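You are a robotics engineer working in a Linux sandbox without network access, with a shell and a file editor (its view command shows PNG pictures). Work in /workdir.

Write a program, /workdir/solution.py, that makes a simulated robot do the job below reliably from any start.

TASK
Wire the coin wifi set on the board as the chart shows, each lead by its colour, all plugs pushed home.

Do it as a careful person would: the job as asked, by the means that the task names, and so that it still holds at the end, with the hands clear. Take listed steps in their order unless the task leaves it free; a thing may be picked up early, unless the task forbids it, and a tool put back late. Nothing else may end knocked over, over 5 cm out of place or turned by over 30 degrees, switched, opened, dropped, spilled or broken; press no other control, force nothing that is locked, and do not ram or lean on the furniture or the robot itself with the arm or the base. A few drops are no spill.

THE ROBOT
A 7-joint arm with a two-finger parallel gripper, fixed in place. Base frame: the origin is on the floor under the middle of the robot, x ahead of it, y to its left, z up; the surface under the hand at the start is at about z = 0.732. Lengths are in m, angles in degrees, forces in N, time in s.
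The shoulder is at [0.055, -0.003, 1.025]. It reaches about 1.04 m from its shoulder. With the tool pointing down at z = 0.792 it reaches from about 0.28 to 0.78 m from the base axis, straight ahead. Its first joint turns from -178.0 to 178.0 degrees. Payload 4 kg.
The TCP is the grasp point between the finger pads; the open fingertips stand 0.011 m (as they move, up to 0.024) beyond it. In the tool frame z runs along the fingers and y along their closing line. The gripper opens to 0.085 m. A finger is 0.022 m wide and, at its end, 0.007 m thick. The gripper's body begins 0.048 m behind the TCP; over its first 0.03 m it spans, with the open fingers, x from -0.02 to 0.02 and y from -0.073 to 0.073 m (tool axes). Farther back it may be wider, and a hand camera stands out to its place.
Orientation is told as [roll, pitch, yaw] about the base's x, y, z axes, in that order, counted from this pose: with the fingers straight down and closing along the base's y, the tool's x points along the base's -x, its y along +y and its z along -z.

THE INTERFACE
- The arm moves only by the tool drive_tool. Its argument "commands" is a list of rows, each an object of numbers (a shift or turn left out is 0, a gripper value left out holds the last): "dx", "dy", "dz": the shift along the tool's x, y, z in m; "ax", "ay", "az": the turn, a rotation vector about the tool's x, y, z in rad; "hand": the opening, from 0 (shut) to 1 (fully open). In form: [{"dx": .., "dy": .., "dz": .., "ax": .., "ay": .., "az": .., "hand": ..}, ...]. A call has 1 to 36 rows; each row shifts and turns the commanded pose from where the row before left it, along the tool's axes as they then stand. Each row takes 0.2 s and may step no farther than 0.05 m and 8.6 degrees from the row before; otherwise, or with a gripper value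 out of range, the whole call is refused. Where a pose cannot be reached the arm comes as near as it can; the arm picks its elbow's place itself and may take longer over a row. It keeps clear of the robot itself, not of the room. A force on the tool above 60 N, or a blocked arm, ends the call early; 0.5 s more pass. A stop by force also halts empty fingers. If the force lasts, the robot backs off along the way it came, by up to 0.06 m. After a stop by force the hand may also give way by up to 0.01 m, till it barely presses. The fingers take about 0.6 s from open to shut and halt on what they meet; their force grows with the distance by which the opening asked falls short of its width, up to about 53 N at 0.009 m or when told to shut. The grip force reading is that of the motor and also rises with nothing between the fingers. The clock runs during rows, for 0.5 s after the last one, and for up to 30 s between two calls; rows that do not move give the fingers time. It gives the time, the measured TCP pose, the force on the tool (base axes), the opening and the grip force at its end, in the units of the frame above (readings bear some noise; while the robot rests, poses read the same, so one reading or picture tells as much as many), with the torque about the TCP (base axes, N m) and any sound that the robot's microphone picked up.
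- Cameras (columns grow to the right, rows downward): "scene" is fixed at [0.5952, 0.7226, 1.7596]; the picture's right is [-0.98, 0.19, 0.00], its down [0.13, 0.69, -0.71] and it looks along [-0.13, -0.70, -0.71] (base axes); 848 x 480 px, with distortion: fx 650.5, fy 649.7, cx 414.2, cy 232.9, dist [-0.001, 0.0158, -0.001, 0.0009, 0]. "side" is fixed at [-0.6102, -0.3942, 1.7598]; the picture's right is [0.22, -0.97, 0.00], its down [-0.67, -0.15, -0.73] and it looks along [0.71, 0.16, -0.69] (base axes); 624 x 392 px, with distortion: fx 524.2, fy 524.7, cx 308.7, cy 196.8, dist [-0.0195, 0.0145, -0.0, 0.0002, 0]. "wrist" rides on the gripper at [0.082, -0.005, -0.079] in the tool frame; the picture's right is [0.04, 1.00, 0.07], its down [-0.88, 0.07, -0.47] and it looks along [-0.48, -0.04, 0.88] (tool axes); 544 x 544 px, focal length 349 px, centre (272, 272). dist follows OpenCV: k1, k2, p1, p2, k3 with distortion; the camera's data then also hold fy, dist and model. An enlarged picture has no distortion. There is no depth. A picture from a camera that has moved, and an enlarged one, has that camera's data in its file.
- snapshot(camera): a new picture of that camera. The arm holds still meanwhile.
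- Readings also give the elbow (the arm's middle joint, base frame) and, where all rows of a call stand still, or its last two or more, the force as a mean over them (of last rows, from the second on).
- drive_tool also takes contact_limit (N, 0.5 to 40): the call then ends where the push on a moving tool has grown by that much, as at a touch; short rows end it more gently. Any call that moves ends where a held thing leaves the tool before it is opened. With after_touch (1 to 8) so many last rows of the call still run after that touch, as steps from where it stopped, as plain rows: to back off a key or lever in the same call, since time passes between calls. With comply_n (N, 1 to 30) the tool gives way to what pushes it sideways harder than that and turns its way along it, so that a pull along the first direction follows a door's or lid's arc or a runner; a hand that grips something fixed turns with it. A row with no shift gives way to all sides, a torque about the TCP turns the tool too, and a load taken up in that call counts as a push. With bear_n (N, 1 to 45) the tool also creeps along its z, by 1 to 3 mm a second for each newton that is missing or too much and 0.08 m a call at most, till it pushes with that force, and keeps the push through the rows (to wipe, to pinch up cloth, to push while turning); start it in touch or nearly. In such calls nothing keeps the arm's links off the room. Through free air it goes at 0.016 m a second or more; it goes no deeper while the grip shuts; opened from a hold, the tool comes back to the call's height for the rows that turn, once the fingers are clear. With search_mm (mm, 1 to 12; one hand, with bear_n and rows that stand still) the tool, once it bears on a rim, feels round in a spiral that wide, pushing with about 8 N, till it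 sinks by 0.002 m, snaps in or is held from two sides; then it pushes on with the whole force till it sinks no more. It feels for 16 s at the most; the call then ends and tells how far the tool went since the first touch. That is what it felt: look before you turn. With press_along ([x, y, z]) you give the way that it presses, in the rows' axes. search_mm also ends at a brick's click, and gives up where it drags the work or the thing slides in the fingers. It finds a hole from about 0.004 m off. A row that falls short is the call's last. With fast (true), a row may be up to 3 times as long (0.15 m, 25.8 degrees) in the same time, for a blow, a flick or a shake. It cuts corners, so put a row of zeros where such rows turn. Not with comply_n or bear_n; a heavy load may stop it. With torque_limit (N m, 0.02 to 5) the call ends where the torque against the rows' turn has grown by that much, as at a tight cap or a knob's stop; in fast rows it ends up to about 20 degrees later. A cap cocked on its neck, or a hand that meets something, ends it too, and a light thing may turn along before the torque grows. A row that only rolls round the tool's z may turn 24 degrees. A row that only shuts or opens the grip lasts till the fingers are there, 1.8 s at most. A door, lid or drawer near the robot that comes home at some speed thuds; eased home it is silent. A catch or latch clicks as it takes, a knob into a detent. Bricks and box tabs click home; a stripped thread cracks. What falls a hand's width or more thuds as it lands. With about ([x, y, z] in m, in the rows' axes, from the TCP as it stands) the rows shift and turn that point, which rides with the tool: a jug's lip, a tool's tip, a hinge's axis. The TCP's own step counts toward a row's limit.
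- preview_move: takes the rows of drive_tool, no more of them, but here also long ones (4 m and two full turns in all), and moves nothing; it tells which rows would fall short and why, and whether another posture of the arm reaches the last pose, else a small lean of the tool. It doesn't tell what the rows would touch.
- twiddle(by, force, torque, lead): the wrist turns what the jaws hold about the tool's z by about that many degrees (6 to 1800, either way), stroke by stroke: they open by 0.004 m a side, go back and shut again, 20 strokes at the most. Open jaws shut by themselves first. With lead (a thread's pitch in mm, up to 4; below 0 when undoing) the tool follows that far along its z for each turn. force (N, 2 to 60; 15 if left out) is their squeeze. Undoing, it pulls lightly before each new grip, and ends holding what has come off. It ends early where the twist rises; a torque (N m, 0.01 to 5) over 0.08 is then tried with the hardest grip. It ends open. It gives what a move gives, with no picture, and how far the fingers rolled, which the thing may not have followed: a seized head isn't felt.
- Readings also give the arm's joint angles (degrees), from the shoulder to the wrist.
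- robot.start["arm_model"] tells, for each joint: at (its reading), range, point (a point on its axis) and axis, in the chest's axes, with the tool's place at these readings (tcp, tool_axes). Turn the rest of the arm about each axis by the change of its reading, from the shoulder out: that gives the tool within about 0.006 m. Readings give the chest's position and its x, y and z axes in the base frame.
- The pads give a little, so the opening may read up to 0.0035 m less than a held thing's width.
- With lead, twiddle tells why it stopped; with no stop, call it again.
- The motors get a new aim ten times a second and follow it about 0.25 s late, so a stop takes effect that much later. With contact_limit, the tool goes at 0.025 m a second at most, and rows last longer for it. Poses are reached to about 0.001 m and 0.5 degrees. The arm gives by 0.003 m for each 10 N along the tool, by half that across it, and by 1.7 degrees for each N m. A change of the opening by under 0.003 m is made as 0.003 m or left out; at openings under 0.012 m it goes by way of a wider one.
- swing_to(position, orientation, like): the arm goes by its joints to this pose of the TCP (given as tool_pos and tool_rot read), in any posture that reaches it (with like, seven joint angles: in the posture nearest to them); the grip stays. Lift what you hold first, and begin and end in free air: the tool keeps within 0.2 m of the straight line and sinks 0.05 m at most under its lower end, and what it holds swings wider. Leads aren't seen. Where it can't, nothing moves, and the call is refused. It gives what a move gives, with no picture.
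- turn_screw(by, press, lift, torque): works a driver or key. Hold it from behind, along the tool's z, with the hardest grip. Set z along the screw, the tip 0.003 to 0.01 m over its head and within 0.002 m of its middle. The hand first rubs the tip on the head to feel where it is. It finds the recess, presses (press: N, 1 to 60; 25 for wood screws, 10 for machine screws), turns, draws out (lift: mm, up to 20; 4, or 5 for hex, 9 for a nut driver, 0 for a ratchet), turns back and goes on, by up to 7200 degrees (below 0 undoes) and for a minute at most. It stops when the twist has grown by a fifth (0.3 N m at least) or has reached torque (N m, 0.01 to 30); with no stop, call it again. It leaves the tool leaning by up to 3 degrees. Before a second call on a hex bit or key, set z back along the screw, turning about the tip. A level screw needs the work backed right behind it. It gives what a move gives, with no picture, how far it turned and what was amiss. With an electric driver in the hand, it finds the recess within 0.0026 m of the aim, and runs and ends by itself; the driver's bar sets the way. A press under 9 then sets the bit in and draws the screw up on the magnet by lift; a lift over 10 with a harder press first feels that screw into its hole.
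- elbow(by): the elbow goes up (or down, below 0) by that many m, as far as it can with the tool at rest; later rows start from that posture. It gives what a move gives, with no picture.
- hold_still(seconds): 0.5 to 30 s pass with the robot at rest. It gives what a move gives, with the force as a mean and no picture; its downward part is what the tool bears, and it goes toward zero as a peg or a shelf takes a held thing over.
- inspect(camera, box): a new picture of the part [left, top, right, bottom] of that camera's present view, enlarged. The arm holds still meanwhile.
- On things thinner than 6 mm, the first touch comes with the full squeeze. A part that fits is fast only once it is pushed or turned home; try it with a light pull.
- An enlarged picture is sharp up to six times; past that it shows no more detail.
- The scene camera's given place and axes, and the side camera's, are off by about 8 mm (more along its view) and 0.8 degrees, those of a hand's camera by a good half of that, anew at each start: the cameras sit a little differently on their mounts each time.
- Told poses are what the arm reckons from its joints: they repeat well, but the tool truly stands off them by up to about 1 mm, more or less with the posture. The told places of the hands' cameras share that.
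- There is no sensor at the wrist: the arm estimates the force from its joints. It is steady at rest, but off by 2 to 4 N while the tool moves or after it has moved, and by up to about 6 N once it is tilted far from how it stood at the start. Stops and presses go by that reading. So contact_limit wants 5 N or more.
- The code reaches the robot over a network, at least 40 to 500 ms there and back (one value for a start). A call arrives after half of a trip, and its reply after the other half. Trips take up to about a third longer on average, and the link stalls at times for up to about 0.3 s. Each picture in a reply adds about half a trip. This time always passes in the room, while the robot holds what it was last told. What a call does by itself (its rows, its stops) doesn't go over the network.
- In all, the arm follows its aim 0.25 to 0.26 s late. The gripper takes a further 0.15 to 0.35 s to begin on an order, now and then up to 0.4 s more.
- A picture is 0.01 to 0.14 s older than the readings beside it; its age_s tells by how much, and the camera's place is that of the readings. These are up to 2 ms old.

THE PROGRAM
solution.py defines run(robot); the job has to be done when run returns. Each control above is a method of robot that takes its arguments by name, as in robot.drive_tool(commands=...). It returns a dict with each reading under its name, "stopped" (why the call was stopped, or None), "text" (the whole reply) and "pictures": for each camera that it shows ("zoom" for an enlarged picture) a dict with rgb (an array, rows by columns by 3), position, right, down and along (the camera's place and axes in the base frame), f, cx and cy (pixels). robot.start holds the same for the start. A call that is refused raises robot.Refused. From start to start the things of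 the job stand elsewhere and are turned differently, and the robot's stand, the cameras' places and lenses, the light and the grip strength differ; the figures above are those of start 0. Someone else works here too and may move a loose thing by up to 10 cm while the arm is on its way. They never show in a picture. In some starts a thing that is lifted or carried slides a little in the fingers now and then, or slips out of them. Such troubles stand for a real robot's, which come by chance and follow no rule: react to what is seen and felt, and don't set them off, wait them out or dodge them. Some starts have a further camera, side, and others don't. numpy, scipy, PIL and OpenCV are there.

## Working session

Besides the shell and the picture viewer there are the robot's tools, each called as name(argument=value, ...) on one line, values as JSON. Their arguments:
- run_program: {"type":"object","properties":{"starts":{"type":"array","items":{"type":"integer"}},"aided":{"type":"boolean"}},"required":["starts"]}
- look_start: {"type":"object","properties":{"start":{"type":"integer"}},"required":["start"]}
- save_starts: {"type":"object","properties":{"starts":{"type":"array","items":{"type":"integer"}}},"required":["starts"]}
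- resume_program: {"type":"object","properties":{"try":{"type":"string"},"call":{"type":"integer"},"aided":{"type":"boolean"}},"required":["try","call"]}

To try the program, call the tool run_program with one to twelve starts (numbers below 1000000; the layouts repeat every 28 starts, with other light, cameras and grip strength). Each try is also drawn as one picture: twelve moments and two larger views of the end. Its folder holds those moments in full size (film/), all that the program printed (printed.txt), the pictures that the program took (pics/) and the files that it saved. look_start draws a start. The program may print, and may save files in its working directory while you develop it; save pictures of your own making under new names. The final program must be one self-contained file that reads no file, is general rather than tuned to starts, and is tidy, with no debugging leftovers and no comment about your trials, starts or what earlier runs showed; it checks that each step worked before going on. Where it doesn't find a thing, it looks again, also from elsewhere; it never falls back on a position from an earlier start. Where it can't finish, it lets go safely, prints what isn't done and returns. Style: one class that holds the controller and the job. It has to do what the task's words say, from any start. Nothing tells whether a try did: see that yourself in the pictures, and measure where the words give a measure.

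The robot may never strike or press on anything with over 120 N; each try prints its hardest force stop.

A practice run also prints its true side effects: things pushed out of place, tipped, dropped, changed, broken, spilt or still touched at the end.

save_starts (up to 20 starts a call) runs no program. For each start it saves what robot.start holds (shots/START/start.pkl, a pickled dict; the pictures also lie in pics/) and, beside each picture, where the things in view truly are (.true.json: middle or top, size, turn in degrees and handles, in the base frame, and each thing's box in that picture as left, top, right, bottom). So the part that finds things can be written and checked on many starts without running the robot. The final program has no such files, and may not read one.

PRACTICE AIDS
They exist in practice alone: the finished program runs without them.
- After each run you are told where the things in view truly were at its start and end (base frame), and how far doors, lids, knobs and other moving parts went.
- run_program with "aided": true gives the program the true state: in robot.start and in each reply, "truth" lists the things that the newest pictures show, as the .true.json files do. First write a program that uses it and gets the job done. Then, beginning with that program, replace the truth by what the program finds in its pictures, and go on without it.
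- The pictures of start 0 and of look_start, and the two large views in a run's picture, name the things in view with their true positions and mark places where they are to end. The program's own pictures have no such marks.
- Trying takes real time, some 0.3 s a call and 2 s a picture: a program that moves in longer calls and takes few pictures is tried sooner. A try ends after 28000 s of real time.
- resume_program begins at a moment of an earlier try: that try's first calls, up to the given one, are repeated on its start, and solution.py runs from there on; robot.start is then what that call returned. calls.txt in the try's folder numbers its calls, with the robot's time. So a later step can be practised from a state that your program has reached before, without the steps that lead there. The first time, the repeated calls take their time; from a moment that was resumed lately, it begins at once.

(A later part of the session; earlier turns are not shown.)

```bash
cd /workdir && cat parts/p6_job.py dev/t_dev.py
```

```text
    # ------------------------------------------------------------------ handling a plug

    def rise(self):
        """Sets down what is still held, lifts the hand out of the leads, and slips off a cable that has caught on a finger."""
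        if self.shut:
            self.move(np.r_[self.p[:2], self.relief(self.p[None])[0] + 0.05], contact_limit=6)
            self.grip(0.025)
        x, y, z = self.local(self.p)
        for lean, out in ((None, 0), (0, 0.13), (55, 0), (-25, 0.13), (60, -0.03)):
            if lean is not None:
                self.debug("hooked", lean)
                low = self.place(x, y - out / 4, max(z, 0.12))
                R = self.eased(low, turn(self.axes[:, 0], lean) @ self.upright(self.R), 0.015)[1]
                self.move(low, contact_limit=20)
                self.follow([(low, R), (low - out * self.axes[:, 1], R)], contact_limit=SNAG)
            if self.p[2] > self.origin[2] + 0.25 or self.move(np.r_[self.p[:2], self.origin[2] + 0.26], contact_limit=SNAG):
                return

    def descend(self, p, R, room):
        """Lowers the open fingers to a pose; close to the ground they feel for it."""
        feel = room < 0.003
        self.move(p + 0.006 * feel * unit(p - self.p), step=0.002, contact_limit=6)
        if self.p[2] > p[2] + 0.0035:
            raise Setback("something lies under the fingers")
        self.move(np.r_[p[:2], max(self.p[2] + 0.0006, p[2] - 0.001)] if feel else p, R, step=0.003, contact_limit=10)

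    def pick(self, option):
        """Takes the plug; gives the plan to go on with, and in it the plug's place in the tool's frame."""
        hold, plug = option.hold, option.plug
        self.tried.append((hold.p, hold.R))
        self.grip(hold.opening)
        if not self.travel(*self.above(hold.p + 0.05 * hold.back, hold.R, option.rolls[0])):
            raise Setback("the hand can't be turned to the plug")
        if not (self.move(hold.p + 0.05 * hold.back, hold.R) and self.align(hold.p + 0.025 * hold.back, hold.R)):
            raise Setback("the plug is out of reach")
        view = self.picture(plug.middle, 0.07)
        seen = self.snap_outline([view], [self.tint(view, plug.colour)], plug, (2.5, 1.5, 0.8, 0.8),
                                 np.r_[1.5 - 1.4 * abs(plug.axes[2]), 0.003, 0.003, 0.003])
        self.debug("pre", view, seen, plug)
        if seen.fit < 0.3 or np.linalg.norm(seen.middle - plug.middle) > 0.004:
            raise Setback("the plug has moved")
        shift = hold.R[:, 1] * ((seen.middle - plug.middle) @ hold.R[:, 1])
        if not self.align(hold.p + shift + 0.006 * hold.back, hold.R):
            raise Setback("something lies under the fingers")
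        self.descend(hold.p + shift, hold.R, hold.room)
        middle = (plug.middle - self.p) @ hold.R * [1, 0, 1]
        self.grip(0.0)
        self.debug("grip", hold, None)
        option = self.review(option)
        if not option:
            self.grip(hold.opening)
            raise Setback("the plug is not properly in the fingers")
        option.held = Record(colour=plug.colour, kind=plug.kind, middle=middle, axes=hold.R.T @ plug.axes @ turn(X, hold.settling))
        return option

    def review(self, option):
        """The plan that suits the way the plug has settled in the fingers, as their opening tells it."""
        hold, plug, line = option.hold, option.plug, option.hold.R[:, 1]
        misfits = {angle: abs(self.width - self.girth(plug, turn(plug.axis, -angle) @ line)) for angle in self.settlings(plug, line)}
        settling = min(misfits, key=lambda angle: misfits[angle] + 0.0005 * (angle != hold.settling))
        if misfits[settling] > 0.0012:
            return None
        change, hold.settling, hold.gap = settling - hold.settling, settling, self.width
        if abs(change) < 1:
            return option
        self.debug("rolled", change)
        return self.choose([other for other in self.options(plug, option.socket, option.leads, [Record(**vars(hold))])
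                            if other.rolls[0] == option.rolls[0]])

    def in_hand(self, held):
        """The held plug as the wrist camera now sees it, in the tool's frame."""
        plug = Record(colour=held.colour, kind=held.kind, middle=self.p + self.R @ held.middle, axes=self.R @ held.axes)
        view = self.picture(plug.middle, 0.07)
        view.width += 0.003
        plug = self.snap_outline([view], [self.tint(view, plug.colour)], plug, (4, 3, 2, 1.2, 0.8, 0.8),
                                 np.r_[1, 1, 1, 0.002 + 0.05 * abs(held.axes[1])])
        self.debug("hand", view, plug, held)
        return Record(colour=held.colour, kind=held.kind, middle=(plug.middle - self.p) @ self.R * [1, 0, 1],
                      axes=self.R.T @ plug.axes) if plug.fit > 0.3 else held

    def wiggle(self, tip, kind):
        """Works a sticking plug to and fro: a flat one about its axis, a round one also sideways."""
        point, ahead = self.p + self.R @ tip, unit(self.R[:, 2] * [1, 1, 0])
        angle, sway = (4, MM) if kind in ROUND else (9, 0)
        turned = [(side, turn(Z, side * angle) @ self.R) for side in (1, 1, -1, -1, 0, 0)]
        self.drive(self.rows([(point + side * sway * ahead - R @ tip, R) for side, R in turned]), contact_limit=15)

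    def press(self, tip, kind, rim):
        """Pushes the plug down, the harder the farther it is past the rim; tells whether it snapped home, and its depth."""
        heard, start = len(self.sounds), self.p
        creep = (0.25 * unit((start - self.shoulder) * [1, 1, 0]) + 0.1 * unit(self.R[:, 2] * [1, 1, 0])) / FIRM
        self.move(start - 0.0015 * Z)
        rest, loads, depths = self.force, [0.0], [rim - (self.p + self.R @ tip)[2]]
        sides = [np.zeros(4)]  # debug

        def shove(way, gain):
            """One step down, steered against the sideways give of the arm under so much more load."""
            steer = 0.6 * (start - self.p) + (self.force - rest) / STIFF - creep * gain
            self.move(self.p + steer * [1, 1, 0] - way * Z)
            loads.append(self.force[2] - rest[2])
            depths.append(rim - (self.p + self.R @ tip)[2])
            sides.append(np.r_[((self.p - start) @ self.axes)[:2] * 1000, ((self.force - rest) @ self.axes)[:2]])  # debug

        shove(0.003, 0)
        sticking = [25, 38] if kind in ROUND else [17, 30]
        full = PLUGS[kind][5] * self.scale + 2
        limits = (-0.25, 4.25, full, full + 0.6), (8, 44, 44, 16)
        while "snap" not in self.sounds[heard:] and loads[-1] < np.interp(depths[-1] / MM, *limits) and len(loads) < 24:
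            if sticking and loads[-1] > sticking[0] and depths[-1] - depths[-2] < 0.5 * MM:
                self.wiggle(tip, kind)
                self.debug("wiggle", sticking[0])
                sticking.pop(0)
            shove(0.003, max(0, loads[-1] - loads[-2]))
        snapped = "snap" in self.sounds[heard:]
        if snapped:
            shove(0.002, 0.002 * FIRM)
        depth = depths[-1]
        while loads[-1] > 3 and len(loads) < 34:
            shove(-min(loads[-1], 9) / FIRM, -min(loads[-1], 9))
        self.debug("press", depths, loads, sides)
        return "snap" in self.sounds[heard:], depth

    def sweep(self, p, R):
        """Wipes over the socket from the front with the plug's tip, to push off a cable that lies on it."""
        return all(self.align(p + self.axes @ [0, y, z] * MM, R) for y, z in ((-16, 8), (-16, 0.8), (16, 0.8), (0, 6)))

    def insert(self, held, option):
        """Pushes the held plug home. On the rim it tries round the socket's middle; stuck deep, it takes a fresh grip."""
        mouth = self.sockets[option.socket]
        tip = held.middle + (BODY / 2 + PLUGS[held.kind][5] * MM) * self.scale * held.axes[:, 0]
        R = spin(np.cross(option.R @ held.axes[:, 0], -Z)) @ option.R
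        ahead, rim, regrips = unit(R[:, 2] * [1, 1, 0]), mouth[2], 0
        for along, across in PECKS:
            if not self.align(mouth + MM * ((along - 0.5) * ahead + across * np.cross(Z, ahead) + 3 * Z) - R @ tip, R):
                return False
            snapped, depth = self.press(tip, held.kind, rim)
            while not snapped and depth > 0.0065 and regrips < 2 and self.width > option.hold.gap - 0.002:
                regrips += 1
                self.grip(option.hold.gap + 0.004)
                self.align(mouth - min(depth, 0.008) * Z - R @ tip, R)
                self.grip(0.0)
                self.debug("regrip", self.width)
                snapped, depth = self.press(tip, held.kind, rim)
            if snapped:
                return True
            self.move(self.p + max(0.002, mouth[2] + 0.005 - (self.p + self.R @ tip)[2]) * Z, step=0.005)
            if regrips or self.width <= option.hold.gap - 0.002:
                return False
            if rim - depth < mouth[2] + 0.0022:
                rim = max(rim, rim - depth)
            elif not self.sweep(mouth - R @ tip, R):
                return False
        return False

    def carry(self, poses):
        """Follows the poses with a lead in the fingers; goes on lower if the lead pulls, and gives up if it keeps pulling."""
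        for _ in range(2):
            if self.follow(poses, contact_limit=TUG):
                return True
            self.debug("tug")
            if "left the tool" in self.reply["stopped"]:
                break
            level = max(self.p[2] - 0.02, self.origin[2] + 0.14)
            poses = [(np.minimum(p, [np.inf, np.inf, level]), R) for p, R in poses[self.progress(poses):]]
        return False

    def progress(self, poses):
        return int(np.argmin([np.linalg.norm(p - self.p) + 0.05 * np.linalg.norm(R - self.R) for p, R in poses]))

    def put_back(self, option):
        """Carries the plug back along its way and lays it down."""
        if self.carry(option.route[self.progress(option.route)::-1]):
            self.move(option.hold.p + 0.004 * Z, step=0.005, contact_limit=6)
        self.grip(option.hold.opening + 0.004)

    def touch_down(self, p, R, roll, opening):
        """Brings the fingers straight down to a pose, or onto what lies there."""
        self.grip(opening)
        if not (self.travel(*self.above(p, R, roll)) and self.align(p + 0.02 * Z, R)):
            raise Setback("the lead is out of reach")
        if not self.move(p - 0.003 * Z, step=0.003, contact_limit=6):
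            self.move(self.p + 0.5 * MM * Z)

    def rake(self, plug):
        """Draws a plug that the fingers can't get round away from the board, with an edge of their shut tips."""
        out, rest = -self.axes[:, 1], self.hand_points(0.0)[1]
        tilted = self.axes @ turn(X, 35)
        p = plug.middle - 0.004 * out + tilted @ [0, 0.0056, 0.0235]
        stops = [self.stop(p, tilted * [way, -way, -1]) for way in (1, -1)]
        for stop in sorted((stop for stop in stops if self.strain(*stop, rest) < 6), key=lambda stop: abs(stop[2]))[:1]:
            self.touch_down(*stop, 0.0)
            self.debug("rake", self.local(self.p - tilted @ [0, 0.0056, 0.0235]) * 1000, self.force)
            for shift in (0.005 * out - 0.002 * Z, 0.04 * out, 0.03 * Z):
                self.move(self.p + shift, step=0.004, contact_limit=12)
                self.debug("raked", self.local(self.p - tilted @ [0, 0.0056, 0.0235]) * 1000, self.force)
            self.grip(0.025)

    def draw_out(self, colour, plug, socket, leads):
        """Takes a lead from above and lays its loose end on a free part of the table."""
        for pinch in self.pinches(colour, plug, leads)[:1]:
            if not plug or pinch.part.span > 0.035:
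                self.refresh(leads, self.close_views(pinch.part.middle, pinch.part.axis), pinch.part.middle)
        tip_over = self.edgewise(plug) and (self.anchor(colour) is None or len(self.tried) > 0)
        pinches = [pinch for pinch in self.pinches(colour, plug, leads) if not plug or pinch.cost < 6]
        for pinch, goal in itertools.product(pinches[:8], self.free_places(colour, socket, leads, plug)[:3]):
            way = self.shift_way(pinch, goal, plug is not None, tip_over)
            if not self.can_follow(pinch.p, pinch.R, pinch.roll, way):
                continue
            self.tried.append((pinch.p, pinch.R))
            self.shunned.append(goal.middle)
            self.touch_down(pinch.p, pinch.R, pinch.roll, pinch.opening)
            self.grip(0.0)
            self.debug("pinch", pinch, goal)
            self.carry(way)
            self.grip(pinch.opening + 0.004)
            self.move(self.p - 0.03 * self.R[:, 2], contact_limit=SNAG)
            return
        if plug:
            self.rake(plug)

    def loose_plugs(self, colour, kinds):
        """Surveys ever more of the table for the lead's loose plugs; yields them with the points of all leads."""
        anchor = self.anchor(colour)
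        areas = [(*self.extents.pop(colour), -0.14)] if colour in self.extents else []
        if anchor is None:
            areas += [(-0.33, 0.33, -0.14), (-0.33, 0.33, -0.03)]
        else:
            x, reach = self.local(anchor)[0], LENGTHS[colour] - 0.17
            areas += [(max(-0.33, x - reach), min(0.33, x + reach), y) for y in (-0.14, -0.02)]
        for low, high, y in areas:
            views, leads = self.survey(low, high, y)
            for other in CHART:
                if other not in self.extents and high - low > 0.6 and self.anchor(other) is None:
                    ends = self.spot_plugs(views, other, [SOCKETS[CHART[other][0]][2]], leads[other])[:2]
                    if len(ends) == 2:
                        self.extents[other] = sorted(self.local(plug.middle)[0] for plug in ends)
            plugs = self.spot_plugs(views, colour, kinds, leads[colour])[:3]
            self.debug("survey", views, leads, plugs)
            yield plugs, {name: self.thin(points) for name, points in leads.items()}

    def sockets_for(self, plug):
        """The free sockets that a plug may go to, with the cost of leaving the order of work."""
        free = [socket for socket in CHART[plug.colour] if socket not in self.seated]
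        return {socket: 2.0 * k for k, socket in enumerate(free) if SOCKETS[socket][2] == plug.kind}

    def promise(self, guess, leads):
        """What it will probably cost to go on with a roughly placed plug."""
        cost = 10 * max(0, 0.85 - guess.score) + sum(np.linalg.norm(guess.middle - spot) < 0.01 for spot in self.shunned)
        if self.anchor(guess.colour) is None:
            socket, extra = next(iter(self.sockets_for(guess).items()))
            cost += extra + self.burden(guess, leads) + self.effort(self.laid_flat(guess), socket, leads)
        return cost

    def plan(self, colour, patience):
        """Finds a loose plug of the lead and a way to bring it to a socket; shifts the lead if there is none."""
        free = [socket for socket in CHART[colour] if socket not in self.seated]
        kinds, awkward, surveys = sorted({SOCKETS[socket][2] for socket in free}), [], []

        def known(plug):
            return any(np.linalg.norm(plug.middle - other.middle) < 0.02 for other in awkward)

        for guesses, leads in self.loose_plugs(colour, kinds):
            surveys.append(leads)
            for guess in sorted(guesses, key=lambda guess: self.promise(guess, leads)):
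                if len(awkward) == len(free) or known(guess):
                    continue
                self.shunned.append(guess.middle)
                plug, views = self.measure(guess, kinds)
                if not plug or known(plug):
                    continue
                self.refresh(leads, views, plug.middle)
                for socket, extra in self.sockets_for(plug).items():
                    options = self.options(plug, socket, leads)
                    option = self.choose([option for option in options if option.cost + extra < patience])
                    self.debug("plan", plug, socket, leads, options, option)
                    if option:
                        return option
                awkward.append(plug)
            if awkward:
                self.draw_out(colour, awkward[0], next(iter(self.sockets_for(awkward[0]))), leads)
                raise Setback("its plug did not lie so that it could be taken")
        self.draw_out(colour, None, free[0], max(surveys, key=lambda leads: len(leads[colour])))
        raise Setback("its loose plug was not to be seen")

    def connect(self, colour, patience):
        """Brings one more plug of this lead home."""
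        option = self.pick(self.plan(colour, patience))
        arrived = self.carry(option.route)
        if self.width < CABLE:
            self.grip(0.025)
            raise Setback("the plug slipped out of the fingers")
        if not (arrived and self.width > option.hold.gap - 0.004 and self.insert(self.in_hand(option.held), option)):
            self.put_back(option)
            raise Setback("the plug did not go in" if arrived else "the lead was caught on the way")
        self.seated.add(option.socket)
        self.tried, self.shunned = [], []
        self.grip(option.hold.gap + 0.009)
        self.move(self.p - 0.06 * self.R[:, 2], contact_limit=SNAG)
        tail = self.tail_places(colour, option.socket, option.swerve)[0]
        self.extents[colour] = (0.7 * tail.x + 0.3 * self.local(self.sockets[option.socket])[0],) * 2

    # ------------------------------------------------------------------ the job

    def check_sockets(self):
        """Looks at every plug that was pushed home, and strikes off those that no longer are."""
        views = {name: [] for name in DEVICES}
        for pair in zip(list(DEVICES)[::2], list(DEVICES)[1::2]):
            x, used = np.mean([DEVICES[name][0] for name in pair]) * MM, {socket.split()[0] for socket in self.seated} & set(pair)
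            for side, back in ((-0.15, 0.06), (0, 0.2), (0.15, 0.06)) if used else ():
                self.look(self.place(x, -0.01, 0.055), self.place(x + side, -back, 0.36))
                for name in used:
                    views[name].append(self.picture(self.place(DEVICES[name][0] * MM, -0.01, 0.06), 0.14))
        self.debug("check", views)
        for colour, sockets in CHART.items():
            for socket in self.seated & set(sockets):
                if not (self.stands_in(views[socket.split()[0]], colour, socket)
                        or self.stands_in(self.close_views(self.sockets[socket] + 0.015 * Z, self.axes[:, 1]), colour, socket)):
                    print(f"The {colour} plug has come out of {socket}.")
                    self.seated.remove(socket)
                    self.extents.pop(colour, None)
        self.sounds = ""

    def missing(self):
        return [(colour, socket) for colour, sockets in CHART.items() for socket in sockets if socket not in self.seated]

    def attempt(self, step, *arguments):
        """Runs a step; tells whether it went through, and prints why not."""
        try:
            step(*arguments)
        except (Setback, ValueError, IndexError, cv2.error, self.robot.Refused) as reason:
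            print(f"Setback: {reason}.")
            self.why = reason if isinstance(reason, Setback) else "EXC " + traceback.format_exc().replace("\n", " ")  # debug
            return False
        return True

    def next_lead(self, setbacks):
        """The first unfinished lead of the chart; one that keeps failing waits till others have had their turn."""
        waiting = [colour for colour, _ in self.missing() if setbacks[colour] < 25]
        rounds = {colour: max(setbacks[other] // 5 for other in waiting if other in (colour, *AFTER.get(colour, ())))
                  for colour in waiting}
        return min(rounds, key=rounds.get, default=None)

    def wire(self):
        """Goes through the chart, and looks the plugs over at the end and whenever one was heard to come out."""
        setbacks, in_a_row = dict.fromkeys(CHART, 0), dict.fromkeys(CHART, 0)
        while colour := self.next_lead(setbacks):
            done = self.attempt(self.connect, colour, min(3 + 0.6 * in_a_row[colour], 7))
            in_a_row[colour] = 0 if done else in_a_row[colour] + 1
            setbacks[colour] += not done
            self.attempt(self.rise)
            self.debug(*(("seated", colour) if done else ("setback", colour, self.why)))
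            if "pop" in self.sounds or not self.missing():
                count = len(self.seated)
                any(self.attempt(self.check_sockets) for _ in range(2))
                setbacks[colour] += 3 * (len(self.seated) < count)

    def work(self):
        if any(self.attempt(self.find_board) for _ in range(2)):
            self.wire()
        for colour, socket in self.missing():
            print(f"Not done: the {colour} lead is not in {socket}.")


def run(robot):
    Wiring(robot).work()


import pickle, time, traceback, zlib
cv2.setNumThreads(1)
np.set_printoptions(suppress=True, linewidth=220, precision=1)
PAL = dict(white=(255,255,255),orange=(0,140,255),red=(0,0,255),green=(0,255,0),purple=(255,0,200),yellow=(0,255,255),blue=(255,80,0))
WALL=4800
class Counter:
    def __init__(s, robot): s.r=robot; s.n=0; s.t0=time.time(); s.start=robot.start; s.Refused=robot.Refused; s.log=None; s.truth=[]
    def __getattr__(s, name):
        def f(**kw):
            s.n+=1
            if time.time()-s.t0>WALL: raise KeyboardInterrupt('wall')
            try: o=getattr(s.r,name)(**kw)
            except s.Refused as e:
                s.log('REFUSED',name,str(e)[:150]); raise
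            if name!='preview_move':
                if o.get('stopped') and 'contact_limit' not in kw: s.log('STOP',name,o['stopped'][:150],o.get('joint angles'))
                for k in o:
                    if 'reach' in k: s.log('REACH',o[k],o.get('joint angles'))
                    if 'heard' in k: s.log('heard',name,o[k])
                if o.get('truth'): s.truth=o['truth']
                if name=='elbow': s.log('elbow',s.j,o.get('joint angles'))
                s.j=o.get('joint angles')
            elif 'fall short' in o['text']: print(s.n,o['text'][:400].replace('\n',' '),file=open('prev.txt','a'))
            return o
        return f
class Dev(Wiring):
    def __init__(s, robot):
        s.t0=time.time(); s.lf=open('log.txt','w'); r=Counter(robot); r.log=s.log; super().__init__(r)
    def log(s,*a):
        print(f"{s.robot.n} t{s.reply['time']:.0f}",*a,file=s.lf,flush=True)
    def dump(s,tag,*a):
        st={k:v for k,v in vars(s).items() if k not in('robot','lf','reply','t0')}
        open(f'{s.robot.n:04d}_{tag}.pkz','wb').write(zlib.compress(pickle.dumps((st,a)),1))
    def flat(s,v):
        if not hasattr(v,'tiles'): return v.rgb[:,:,::-1].copy()
        n=len(v.layers['red']); im=np.zeros((n,n,3),np.uint8)
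        for t in v.tiles:
            w=cv2.warpAffine(t.rgb[:,:,::-1],np.c_[np.eye(2)*v.f/t.f,v.centre-t.centre*v.f/t.f],(n,n)); im=np.where(im.any(-1,keepdims=True),im,w)
        return im
    def draw(s,v,p,im=None,col=(0,0,0)):
        im=s.flat(v) if im is None else im
        for x in s.project(v,s.silhouette(v,p)[0]): cv2.circle(im,tuple((x*4).astype(int).tolist()),5,col,-1,cv2.LINE_AA,2)
        h=cv2.convexHull(s.project(v,p.middle+s.scale*s.shapes[p.kind][3]@p.axes.T).astype(np.int32)); cv2.polylines(im,[h],True,col,1)
        return im
    def save(s,tag,ims): cv2.imwrite(f'{s.robot.n:04d}_{tag}.jpg',np.hstack(ims))
    def pl(s,p): return f"{p.colour} {p.kind} {s.local(p.middle)*1000} yaw {heading(p.axis@s.axes):.0f} pitch {np.degrees(np.arcsin(p.axis[2])):.0f}"+(f" roll {np.degrees(np.arcsin(p.axes[2,1])):.0f} fit {p.fit:.2f}" if hasattr(p,'fit') else f" score {p.score:.2f}")
    def tr(s,p):
        ce=p.middle+p.axis*(PLUGS[p.kind][5]-9)/2000*s.scale
        for t in s.robot.truth:
            if t['name']==p.colour+' plug' and np.linalg.norm(t['centre']-ce)<0.03:
                return f" TRUE err {(ce-t['centre'])@p.axes*1000} yaw {(heading(p.axis)-t['yaw']-90+180)%360-180:.1f} tilt {np.degrees(np.arcsin(p.axis[2]))+90-t['tilt']:.1f} ({t['tilt']})"
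        return ''
    def debug(s,tag,*a):
        try: s.dbg(tag,*a)
        except Exception: s.log('DEBUG FAIL',tag,traceback.format_exc())
    def dbg(s,tag,*a):
        if tag=='survey':
            V,L,P=a; s.log(tag,len(V),' | '.join(s.pl(p) for p in P)); s.dump(tag,*a); ims=[]
            for v in V[1::2]:
                im=s.flat(v)
                for p in P:
                    u,w=s.project(v,np.array([p.middle+.02*p.axis,p.middle+0.045*p.axis])).astype(int).tolist(); cv2.arrowedLine(im,u,w,(255,255,0),2)
                ims.append(im[:660])
            s.save(tag,ims)
        elif tag=='measure':
            V,p=a; s.log(tag,s.pl(p),s.tr(p)); s.save(tag,[s.draw(v,p) for v in V]); s.dump(tag,*a)
        elif tag=='plan':
            p,so,L,O,o=a; s.dump(tag,p,so,L,o)
            s.log(tag,so,len(O),f'NONE best {O[0].cost if O else 9:.1f}' if o is None else f"cost {o.cost:.2f} slant {np.degrees(np.arccos(o.hold.R[:,2]@p.axis)):.0f} clutter {o.hold.clutter:.1f} open {o.hold.opening*1000:.0f} room {o.hold.room*1000:.1f} rolls {np.array(o.rolls)} swerve {o.swerve:.0f} n {len(o.route)} cam {'B' if o.hold.R[:,0]@p.axis<0 else 'A'} yz {o.hold.R[2,1]:.2f}")
        elif tag=='pre':
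            v,seen,p=a; s.log(tag,f'{seen.fit:.2f}',(seen.middle-p.middle)@p.axes*1000); s.save(tag,[s.draw(v,seen)])
        elif tag=='grip':
            h,held=a; s.log(tag,f'w {s.width*1000:.1f} gap {h.gap*1000:.1f} dp',(s.p-h.p)*1000,s.force)
        elif tag=='hand':
            v,p,h=a; s.log(tag,f'{p.fit:.2f} w {s.width*1000:.1f}',((p.middle-s.p)@s.R-h.middle)@h.axes*1000,np.degrees(Rotation.from_matrix(h.axes.T@s.R.T@p.axes).as_rotvec()),s.tr(p),s.joints.round(),s.force); s.save(tag,[s.draw(v,p)]); s.dump(tag,*a)
        elif tag=='search':
            d,f,m=a; s.log(tag,f'depth {d*1000:.1f}',f@s.axes,m@s.axes*1000,{k:v for k,v in s.reply.items() if k not in s.robot.start and k not in('heard','truth','force mean')},s.reply['stopped'])
        elif tag=='pinch':
            p,g=a; s.log(tag,f'cost {p.cost:.1f} w {s.width*1000:.1f}',s.local(p.part.middle)*1000,'span',round(p.part.span,3),'goal',s.local(g.middle)*1000,round(heading(g.axis@s.axes)),round(g.cost,1))
        elif tag=='check': s.dump(tag,*a)
        elif tag=='stands':
            so,q,h=a; s.st=getattr(s,'st','')+f"{so[:3]}{so[-3:]} {q.fit:.2f} {(q.middle-h.middle)[2]*1000:.1f}|"
        elif tag in('tug','hooked'): s.log(tag.upper(),*a,s.local(s.p)*1000,s.force@s.axes,s.reply['stopped'][:90] if s.reply['stopped'] else ''); s.scene(tag)
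        elif tag=='press':
            d,l,m=a; k=int(np.argmax(np.array(d)*1000+np.array(l)/20)); m=np.array(m); s.log(tag,' '.join(f'{x*1000:.1f}:{y:.0f}' for x,y in zip(d[1:k+1],l[1:])),'top',m[k],'end',m[-1],f'{l[-1]:.0f}')
        elif tag in('seated','setback'):
            s.log(tag.upper(),*a); s.dump('state'); s.scene(tag)
        else: s.log(tag,*a)
    def scene(s,tag):
        v=s.view(s.robot.start['pictures']['scene']) if 'scene' in s.robot.start['pictures'] else s.sc
        s.sc=v
        q=s.project(v,np.array([s.place(x,y,z) for x in(-.37,.4) for y in(-.25,.06) for z in (0,.12)])); h,w=v.rgb.shape[:2]
        box=[int(x) for x in np.r_[np.maximum(q.min(0),0),np.minimum(q.max(0),[w,h])]]
        s.save(tag,[s.robot.inspect(camera='scene',box=box)['pictures']['zoom']['rgb'][:,:,::-1]])
    def check_sockets(s):
        s.st=''; b=set(s.seated); super().check_sockets(); s.log('CHECK lost',b-s.seated,s.st)
    def find_board(s):
        super().find_board(); s.log('board',True,s.origin*1000,heading(s.axes[:,0]),s.scale,s.mount*1000); s.dump('state')
def run(robot):
    d=Dev(robot)
    try:
        with contextlib.redirect_stdout(open('out.txt','w')): d.work()
    except BaseException:
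        d.log(traceback.format_exc()); print(traceback.format_exc()[-300:])
    import resource; d.log('END',len(d.seated),f'wall {time.time()-d.t0:.0f} cpu {time.process_time():.0f} MB',resource.getrusage(0).ru_maxrss//1024); print('seated',len(d.seated))
```

```bash
cd /workdir && cat parts/p5_plan.py
```

```text
    # ------------------------------------------------------------------ planning

    def relief(self, points, ends=(-0.415, 0.45)):
        """The height of everything rigid under these points; the ground behind and beside the board counts as taken."""
        x, y, _ = self.local(points).T
        beside = np.maximum(np.clip(3 * (y - 0.085), 0, 0.3), 0.11 * ((x < ends[0]) | (x > ends[1])))
        height = np.maximum(self.floor(points), self.origin[2] + beside)
        for socket in self.seated:
            near = np.linalg.norm(points[:, :2] - self.sockets[socket][:2], axis=1) < 0.013
            height[near] = self.sockets[socket][2] + BODY + BOOT + 0.005
        return height

    def hand_points(self, opening):
        """Points on the surface of the fingers, and of the rest of the hand."""
        groups = [], []
        for box in self.hand_boxes(opening):
            finger = box[2, 1] > 0
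            lines = [np.linspace(low, high, 2 + int((high - low) / (0.008 if finger else 0.02))) for low, high in box]
            grid = np.array(list(itertools.product(*lines)))
            groups[not finger].append(grid[(grid[..., None] == box).any((1, 2))])
        return [np.vstack(group) for group in groups]

    def clutter(self, p, R, opening, points, back=Z):
        """What it costs that the hand meets these points of leads on the last of its way to a pose."""
        boxes = np.vstack([self.hand_boxes(opening), [[(-0.011, 0.011), (-opening / 2, opening / 2), (-0.03, 0.0235)]]])
        boxes += np.outer([1.5, 0, 1.5], [-MM, MM])
        inside = np.zeros((len(points), len(boxes)), bool)
        for rise in (0, 0.01, 0.025):
            local = ((points - p - rise * back) @ R)[:, None]
            inside |= ((local > boxes[..., 0]) & (local < boxes[..., 1])).all(-1)
        fingers = boxes[:, 2, 1] > 0
        return 4 * np.tanh(inside[:, fingers].any(1).sum() / 20) + min(1, inside[:, ~fingers].any(1).sum() / 200)

    def strain(self, p, R, roll, rest):
        """What a pose costs for nearness to the arm's limits and to rigid things; infinite if it is barred."""
        (joints, _), reach = self.postures(p, R)
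        points = p + rest @ R.T
        room = (points[:, 2] - self.relief(points)).min()
        if not 0.255 < reach < 0.728 or joints[5] > 118 or room < 0.001:
            return np.inf
        excess = np.array([(0.32 - reach) / 0.05, (reach - 0.69) / 0.04, (joints[5] - 100) / 18, (0.016 - room) / 0.015,
                           (0.006 - room) / 0.004, (abs(roll) - 120) / 90])
        return (np.maximum(excess, 0) ** 2).sum()

    def rolls(self, p, R):
        roll = self.roll(p, R)[1]
        return [value for value in (roll, roll - 360 * np.sign(roll)) if abs(value) < 200]

    def above(self, p, R, roll):
        """The stop in free air from which the hand comes down to a pose."""
        return self.stop(*self.eased(np.r_[p[:2], max(self.origin[2] + CLEAR, p[2] + 0.05)], R, 0.02), roll)

    def repeat(self, p, R):
        """What it costs that grips like this one have failed."""
        return sum(0.5 + (np.abs(R - R0).max() < 0.2) for p0, R0 in self.tried if np.linalg.norm(p - p0) < 0.02)

    def girth(self, plug, line):
        """The size of a plug's body along a line across it."""
        sizes = np.array(PLUGS[plug.kind][:2]) * MM * self.scale
        return sizes[0] if plug.kind in ROUND else abs(line @ plug.axes[:, 1:]) @ sizes

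    @staticmethod
    def edgewise(plug):
        return bool(plug and plug.kind not in ROUND and abs(plug.axes[2, 1]) > abs(plug.axes[2, 2]))

    def settlings(self, plug, line):
        """The angles by which a plug may roll as the fingers shut on it along this line, the likeliest first."""
        if plug.kind in ROUND:
            return [0.0]
        skew = (heading(line @ plug.axes[:, 1:]) + 90) % 180 - 90
        past_edge, flat = abs(skew) - heading(PLUGS[plug.kind]), [skew, skew - np.copysign(90, skew)]
        return [0.0] + flat if abs(past_edge) < 12 else flat[::-1 if past_edge > 0 else 1] + [0.0]

    def holds(self, plug):
        """The ways to take a plug by the rear of its body, with the tool at a slant to it."""
        axis, level = plug.axis, unit(np.cross(Z, plug.axis))
        lines = [plug.axes[:, 1], plug.axes[:, 2]] + [turn(axis, angle) @ level for angle in range(-75, 91, 15)]
        for k, line in enumerate(lines):
            square = abs(line @ plug.axes[:, 1:]).max()
            if abs(line[2]) > 0.7 or (k > 1 and square > (0.9 if plug.kind in ROUND else 0.98)):
                continue
            cost = 0.7 * (k > 1 and plug.kind not in ROUND) + line[2] ** 2
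            for side, slant, way in itertools.product((1, -1), np.radians(np.arange(30, 76, 3)), (1, -1)):
                up = side * np.cross(axis, line)
                z, ahead = axis * np.cos(slant) - up * np.sin(slant), axis * np.sin(slant) + up * np.cos(slant)
                if z[2] < -0.45:
                    heel = plug.middle + axis * (BODY * self.scale / 2 - 0.003 - 0.022 * np.sin(slant))
                    heel -= up * min(self.girth(plug, up) / 2 - MM, 5 * MM)
                    R = np.stack([np.cross(way * line, z), way * line, z], 1)
                    yield Record(p=heel + 0.011 * ahead - 0.0235 * z, R=R, up=up, gap=self.girth(plug, line),
                                 settling=self.settlings(plug, line)[0], back=unit(Z - line * line[2]) if abs(axis[2]) < 0.6 else -z,
                                 cost=cost + ((np.degrees(slant) - 45) / 35) ** 2 + 0.6 * (R[:, 0] @ axis > 0))

    def swerves(self, plug, hold):
        """The bearings, from the front, at which the hand can stand to the socket while the plug fits it."""
        if plug.kind in ROUND:
            return range(-50, 51, 25)
        broad = turn(plug.axis, hold.settling) @ plug.axes[:, 1]
        angle = -np.degrees(np.arctan2(broad @ hold.up, broad @ np.cross(plug.axis, hold.up)))
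        return [value for value in (angle - 180, angle, angle + 180) if abs(value) <= 100]

    def seat(self, plug, hold, socket, swerve):
        """The tool's pose with the held plug home, the tool leaning back toward the robot and swerved about the socket."""
        up = -turn(Z, swerve) @ self.axes[:, 1]
        change = np.stack([-Z, up, np.cross(-Z, up)], 1) @ np.stack([plug.axis, hold.up, np.cross(plug.axis, hold.up)])
        return self.sockets[socket] + BODY * self.scale / 2 * Z + change @ (hold.p - plug.middle), change @ hold.R

    def anchor(self, colour):
        """The mouth of the socket that already holds one end of the lead."""
        return next((self.sockets[socket] for socket in CHART[colour] if socket in self.seated), None)

    def neighbours(self, plug, leads):
        """The points of leads round a plug, without those that the plug itself gives."""
        kept = []
        for colour, points in leads.items():
            own, offsets = colour == plug.colour, points - plug.middle
            spine = np.linspace(-0.036 if own else -0.012, 0.024, 16)[:, None] * plug.axis
            apart = np.linalg.norm((offsets[:, None] - spine) * [1, 1, 0.3], axis=-1).min(1)
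            least = 0.014 if own else PLUGS[plug.kind][0] * MM / 2 + (2 * MM if colour == "white" else -MM)
            reach = np.where(points[:, 2] > self.origin[2] + 0.02, 0.2, 0.05)
            kept.append(points[(apart > least) & (np.linalg.norm(offsets, axis=1) < reach)])
        return np.vstack(kept)

    def burden(self, plug, leads):
        """What it costs that other leads cross the cable close behind a plug, where they would ride on it."""
        others = np.vstack([points for colour, points in leads.items() if colour != plug.colour])
        own = leads[plug.colour][(leads[plug.colour] - plug.middle) @ plug.axis < -BODY / 2]
        crossed = own[cKDTree(others).query_ball_point(own, 0.008, return_length=True) > 8]
        return 2 * (1 - np.linalg.norm(crossed - plug.middle, axis=1).min(initial=0.09) / 0.09)

    def tail_places(self, colour, socket, swerve):
        """Where the lead's other end can be laid, beside the hand's way to the socket; the better place first."""
        (x, y, _), reach, places = self.local(self.sockets[socket]), LENGTHS[colour] - 0.02, []
        onward = sum(self.local(self.sockets[other])[0] - x for other in CHART[colour])
        for side in (1, -1):
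            angle = np.radians(max(35, (55 if reach < 0.25 else 45) + side * swerve))
            u, v = x + side * reach * np.sin(angle), max(-0.23, y - reach * np.cos(angle))
            cost = 0.4 * (side * onward < 0) + 10 * max(0, abs(u) - 0.35) + 20 * max(0, v + 0.12)
            places.append(Record(side=side, x=np.clip(u, -0.35, 0.35), y=min(v, -0.12), cost=cost))
        return sorted(places, key=lambda place: place.cost)

    def options(self, plug, socket, leads, holds=None):
        """All pairs of a hold and a seat that seem free and within reach, the best first."""
        near, anchor, mouth = self.neighbours(plug, leads), self.anchor(plug.colour), self.sockets[socket]
        others = np.vstack([points for colour, points in leads.items() if colour != plug.colour])
        others = others[(others[:, 2] > self.origin[2] + 0.02) & (np.linalg.norm(others - mouth, axis=1) < 0.16)]
        rest, fingers, found = self.hand_points(0.025)[1], self.hand_points(0.0)[0], []
        for hold in sorted(holds or self.holds(plug), key=lambda hold: hold.cost):
            bound = min([7] + [option.cost for option in found]) + 1.5
            starts = [(self.strain(hold.p, hold.R, roll, rest), roll) for roll in self.rolls(hold.p, hold.R)]
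            if hold.cost + starts[0][0] > bound:
                continue
            openings = []
            for margin, cost in ((0.009, 0.0), (0.005, 0.3)):
                spread = (hold.gap + margin) / 2 * Y
                tips = hold.p + np.vstack([fingers[fingers[:, 1] >= 0] + spread, fingers[fingers[:, 1] <= 0] - spread]) @ hold.R.T
                room = (tips[:, 2] - self.relief(tips, (-1, 1))).min()
                if room > -2.5 * MM:
                    cost += self.clutter(hold.p, hold.R, hold.gap + margin, near, hold.back) + max(0, -MM - room) / MM
                    openings.append((cost, hold.gap + margin, room))
            hold.clutter, hold.opening, hold.room = min(openings, default=(np.inf, 0, 0))
            for swerve in self.swerves(plug, hold):
                p, R = self.seat(plug, hold, socket, swerve)
                shared = hold.cost + hold.clutter + self.repeat(hold.p, hold.R) + (swerve / 100) ** 2
                if anchor is None:
                    shared += self.tail_places(plug.colour, socket, swerve)[0].cost
                else:
                    shared += max(0, unit(R[:2, 2]) @ unit((mouth - anchor)[:2])) ** 2
                if shared > bound:
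                    continue
                shared += 0.3 * self.clutter(p, R, hold.gap, others, -R[:, 2])
                for (start, roll0), roll1 in itertools.product(starts, self.rolls(p, R)):
                    cost = shared + start + self.strain(p, R, roll1, rest) + ((roll1 - roll0) / 260) ** 2
                    if cost < bound:
                        found.append(Record(plug=plug, socket=socket, leads=leads, hold=hold, p=p, R=R,
                                            rolls=(roll0, roll1), swerve=swerve, cost=cost))
        return sorted(found, key=lambda option: option.cost)

    def effort(self, plug, socket, leads):
        return min([8] + [option.cost for option in self.options(plug, socket, leads)])

    def eased(self, p, R, margin=0.05):
        """A pose in free air, with the tool leaned as far as needed for the wrist to be within reach."""
        outward = unit((p - self.shoulder) * [1, 1, 0])
        for _ in range(50):
            (joints, _), reach = self.postures(p, R)
            if 0.26 + margin < reach < 0.735 - margin and joints[5] < 120 - 300 * margin:
                break
            R = turn(unit(np.cross(Z + (outward if reach <= 0.26 + margin else -outward), R[:, 2])), 2) @ R
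        return p, R

    def first_ways(self, option, hover):
        """Stops that hang a lead clear of the others, lay its tail aside and bring the plug in low from the front."""
        hold, plug, (roll0, roll1) = option.hold, option.plug, option.rolls
        length, start = LENGTHS[plug.colour], self.local(plug.middle)[0]
        middle = np.clip(np.median(np.r_[self.local(option.leads[plug.colour])[:, 0], start]), start - length / 2, start + length / 2)
        hang = self.place(np.clip(middle, -0.3, 0.3), -0.18, min(length + 0.06, 0.39))
        entry = hover - 0.06 * self.axes[:, 1], option.R, roll1
        for tail in self.tail_places(plug.colour, option.socket, option.swerve):
            twist = 70 * tail.side + option.swerve
            lay = self.eased(self.place(tail.x - 0.07 * tail.side, tail.y - 0.02, min(length + 0.01, 0.39)),
                             turn(Z, -twist) @ self.upright(option.R))
            for R in (turn(unit(np.cross(plug.axis, Z)), 15) @ hold.R, self.upright(hold.R, 0.6)) if tail.cost < 1.5 else ():
                yield [self.stop(*self.eased(hang, R), roll0), self.stop(*lay, roll1 - twist), entry]
        yield [self.stop(hover - 0.14 * self.axes[:, 1] + 0.04 * Z, self.upright(option.R, 0.5), roll1), entry]

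    def second_ways(self, option, hover):
        """Stops that bring a lead's second plug round the front and down from above, so that the slack falls behind."""
        colour, mouth, roll = option.plug.colour, self.sockets[option.socket], option.rolls[1]
        span = self.anchor(colour) - mouth
        reach = LENGTHS[colour] - 0.07 - 0.02 * abs(option.swerve) / 90 - 0.01 * len(self.tried)
        rise = np.sqrt(np.clip(reach * abs(reach) - span @ span, 0.02 ** 2, 0.13 ** 2))
        front = self.place(self.local(mouth + 0.03 * unit(span))[0], -0.13, 0.06 + 0.4 * rise)
        for tilt in (turn(self.axes[:, 0], -28 + abs(option.swerve) / 9), np.eye(3)):
            over = hover + (tilt - np.eye(3)) @ (option.p - mouth) + rise * Z
            yield [self.stop(*self.eased(p, tilt @ option.R), roll) for p in (front, over)]

    def cleared(self, poses, points):
        """The poses, kept within reach and lifted wherever these points of the tool would come near something rigid."""
        poses = [self.eased(p, R, 0.015) for p, R in poses]
        lifts = np.array([max(0, (self.relief(q) - q[:, 2]).max() + 0.005) for q in (p + points @ R.T for p, R in poses)])
        apart = abs(np.subtract.outer(np.arange(len(poses)), np.arange(len(poses))))
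        return [(p + lift * Z, R) for (p, R), lift in zip(poses, (lifts - 0.012 * np.maximum(apart - 1, 0)).max(1))]

    def can_follow(self, p, R, roll, onward):
        """Whether the arm can come down to this pose from where it is, and go on through the others."""
        return self.reachable(self.route([self.here(), self.above(p, R, roll)]) + [(p, R)] * 5 + onward)

    def choose(self, options):
        """The best option whose whole way the arm can follow."""
        for _ in range(min(8, len(options))):
            option = min(options, key=lambda option: option.cost)
            hold, plug, length = option.hold, option.plug, PLUGS[option.plug.kind][5] * MM
            tip = (plug.middle + (BODY / 2 + length) * self.scale * plug.axis - hold.p) @ hold.R
            points = np.vstack(self.hand_points(hold.gap + 0.006) + [tip + 0.008 * np.array([X, Y, -X, -Y]) @ option.R])
            lift, hover = (hold.p + 0.03 * Z, hold.R, option.rolls[0]), option.p + (length + 0.008) * Z
            for stops in self.first_ways(option, hover) if self.anchor(plug.colour) is None else self.second_ways(option, hover):
                poses = self.route([lift] + stops + [(hover, option.R, option.rolls[1])], 0.02, 7)
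                option.route = self.cleared([lift[:2]] + poses, points) + [(hover, option.R)]
                if self.can_follow(hold.p, hold.R, option.rolls[0], option.route + [(option.p - 0.004 * Z, option.R)]):
                    return option
            options = [other for other in options if other is not option]
            for other in options:
                other.cost += 0.6 * (np.abs(np.subtract(other.rolls, option.rolls)).max() < 35)
        return None

    def free_places(self, colour, socket, leads, plug):
        """Where the lead's loose plug would lie well to be taken to the socket; the best place first."""
        anchor, length, edgewise, places, bend = self.anchor(colour), LENGTHS[colour], self.edgewise(plug), [], 0
        if plug and anchor is not None:
            bend = np.clip((heading(plug.axis) - heading(plug.middle - anchor) + 180) % 360 - 180, -35, 35)
        for angle, yaw in itertools.product((-65, -45, -22, 0, 22, 45, 65), (0,) if anchor is None else (-70, -35, 0, 35, 70)):
            way = -turn(Z, angle) @ self.axes[:, 1]
            if anchor is None:
                middle = self.place(0.7 * self.local(self.sockets[socket])[0] + angle / 400, -0.13, 0) + 0.07 * way
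            else:
                x, y, z = self.local(anchor)
                middle = self.place(x, y, 0) + way * min(length - 0.03 - z - (yaw / 400) ** 2, (0.21 + y) / np.cos(np.radians(angle)))
            place = self.laid_flat(Record(colour=colour, kind=SOCKETS[socket][2], middle=middle, axis=turn(Z, yaw) @ way))
            x, y, _ = self.local(middle)
            place.cost = 20 * max(0, y + 0.14) + 40 * max(0, abs(x) - 0.33) + ((yaw - bend) / (250 * length)) ** 2
            place.cost += sum(np.linalg.norm(middle - spot) < 0.04 for spot in self.shunned)
            place.cost += 0 if anchor is None else 3 * (length - np.linalg.norm(middle - anchor)) + np.linalg.norm(middle - self.sockets[socket])
            places.append(place)
        weighed, others = [], {**leads, colour: np.zeros((0, 3))}
        for place in sorted(places, key=lambda place: place.cost)[:24]:
            if sum(other.cost < place.cost + 0.5 for other in weighed) < 3:
                place.cost += self.effort(place, socket, others) / (1 + edgewise)
                if edgewise:
                    place.axes, place.middle = place.axes @ turn(X, 90), place.middle + 2 * MM * Z
                    place.cost += self.effort(place, socket, others) / 2
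                weighed.append(place)
        return sorted(weighed, key=lambda place: place.cost)

    def stretches(self, colour, plug, own):
        """Places to take a lead by: near its loose plug if that is known, else far from its fixed end."""
        anchor, tree = self.anchor(colour), cKDTree(own)
        if plug:
            axis = unit(plug.axis * [1, 1, 0])
            yield Record(middle=plug.middle, axis=axis, span=0, cost=0.3, size=self.girth(plug, np.cross(Z, axis)))
            yield Record(middle=plug.middle - 0.026 * plug.axis, axis=axis, span=0.026, cost=0.2, size=0.005)
        for seed in own[np.unique(np.round(own / 0.012), axis=0, return_index=True)[1]]:
            middle = own[tree.query_ball_point(seed, 0.008)].mean(0)
            stretch = own[tree.query_ball_point(middle, 0.016), :2] - middle[:2]
            spread, directions = np.linalg.eigh(stretch.T @ stretch / len(stretch))
            onward = plug.middle - middle if plug else middle - (np.median(own, 0) if anchor is None else anchor)
            span = np.linalg.norm(onward)
            behind = not plug or span > 0.06 or onward @ plug.axis > 0.02
            if behind and spread[0] < 0.003 ** 2 and spread[1] > 0.006 ** 2 and 0.03 < span < LENGTHS[colour]:
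                yield Record(middle=middle, axis=np.r_[directions[:, 1], 0] * np.copysign(1, directions[:, 1] @ onward[:2]), size=CABLE,
                             span=span, cost=abs(span - 0.035) / 0.03 if plug else (LENGTHS[colour] - span) / 0.05)

    def pinches(self, colour, plug, leads):
        """Ways to take a lead from above in order to shift it, the best first."""
        found = []
        for part in sorted(self.stretches(colour, plug, leads[colour]), key=lambda part: part.cost)[:30]:
            opening = part.size + 0.011
            fingers, rest = self.hand_points(opening)
            near = self.neighbours(Record(colour=colour, kind="jack", middle=part.middle, axis=part.axis), leads)
            for way, (lean, tilt) in itertools.product((1, -1), ((0, 0), (-25, 0), (25, 0), (0, -20), (0, 20))):
                line = way * turn(part.axis, tilt) @ np.cross(Z, part.axis)
                z = turn(line, lean) @ turn(part.axis, tilt) @ -Z
                p, R = part.middle - 0.012 * z, np.stack([np.cross(line, z), line, z], 1)
                tips = p + fingers @ R.T
                lift = max(0, (self.relief(tips) - tips[:, 2]).max())
                if lift < 0.0125:
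                    p, roll = p + lift * Z, self.roll(p, R)[1]
                    cost = part.cost + abs(lean + tilt) / 40 + self.strain(p, R, roll, rest) + self.clutter(p, R, opening, near)
                    found.append(Record(cost=cost + (roll / 200) ** 2 + self.repeat(p, R), part=part, p=p, R=R, roll=roll, opening=opening))
        return sorted((pinch for pinch in found if np.isfinite(pinch.cost)), key=lambda pinch: pinch.cost)

    def shift_way(self, pinch, goal, known, tip_over):
        """Poses that lay a pinched lead so that its loose plug comes near the goal, if asked tipped onto its broad side."""
        part, anchor, (fingers, rest) = pinch.part, self.anchor(goal.colour), self.hand_points(0.025)
        end = goal.middle - goal.axis * (min(part.span, 0.06) if known else 0.03)
        if anchor is not None:
            reach = LENGTHS[goal.colour] - 0.03 - part.span if known else part.span + 0.02
            end += unit((end - anchor) * [1, 1, 0]) * min(0.015, max(reach, 0.07) - np.linalg.norm((end - anchor)[:2]))
        yaw = (heading(goal.axis) - heading(part.axis) + 180) % 360 - 180
        drift = heading(pinch.p - self.shoulder) - heading(end - self.shoulder)
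        roll = np.clip(pinch.roll + drift + np.clip(yaw, -100, 100), -140, 140)
        R = turn(Z, roll - drift - pinch.roll) @ self.upright(pinch.R)
        _, y, z = self.local(pinch.p)
        level = self.origin[2] + max(0.2 if anchor is None else 0.16 if y > -0.075 else 0.08, z + 0.02)
        stops = [(np.r_[pinch.p[:2], level], pinch.R, pinch.roll)]
        stops += [(np.r_[end[:2], min(level, self.origin[2] + height)], R, roll) for height in (0.11, 0.033)]
        if tip_over and part.span < 0.045:
            tipped = [self.stop(stops[-1][0], R @ turn(X, angle), roll) for angle in (48, -48)]
            stops += sorted((stop for stop in tipped if self.strain(*stop, rest) < 5), key=lambda stop: self.strain(*stop, rest))[:1]
        return self.cleared([stops[0][:2]] + self.route(stops, 0.02, 7), np.vstack([fingers, rest]))
```

```bash
cd /workdir && mkdir -p old/v5 && cp parts/* old/v5/ && cat sm && ls runs
```

```text
#!/usr/bin/env python3
import sys,glob,re
AB={'did not lie':'awk','not to be seen':'unseen','has moved':'moved','not properly':'grip','under the fingers':'under','slipped':'slip','did not go in':'noin','caught on':'caught','out of reach':'reach',"can't be turned":'turn','stopped on':'stop'}
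for r in sorted(glob.glob('/workdir/runs/'+sys.argv[1]+'_*')):
    o=[];k=0
    for l in open(r+'/log.txt'):
        w=l.split()
        if len(w)<3: continue
        if w[2]=='press': k+=1
        if w[2]=='SEATED': o.append(w[3][:2].upper()+(str(k) if k>1 else '')); k=0
        elif w[2]=='SETBACK': o.append(f"{w[3][:2]}:{next((v for a,v in AB.items() if a in l),l[-30:].strip())}@{w[0]}"); k=0
        elif w[2] in('TUG','HOOKED','STOP','REFUSED','DEBUG'): o.append(f'{w[2].lower()}@{w[0]}')
        elif w[2]=='heard' and 'pop' in l: o.append(f'POP@{w[0]}')
        elif w[2]=='CHECK': o.append('check'+re.search(r'lost (set\(\)|{.*?})',l).group(1).replace('set()',''))
        elif w[2]=='END': o.append(' '.join(w[:8]))
    print(r.split('_')[-1][5:]+':',' '.join(o))
003_start0
004_start0
005_start0
006_start0
007_start1
007_start12
007_start15
007_start17
007_start2
007_start20
008_start0
008_start2
009_start0
009_start1
009_start12
009_start15
009_start20
009_start3
009_start4
009_start5
010_start0
010_start1
010_start12
010_start15
010_start17
010_start20
010_start4
010_start5
011_start12
012_start12
013_start4
014_start12
015_start1
015_start12
015_start15
015_start2
015_start20
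015_start3
015_start6
015_start7
015_start8
017_start65
017_start66
017_start67
017_start69
017_start70
017_start75
017_start77
018_start69
019_start66
```

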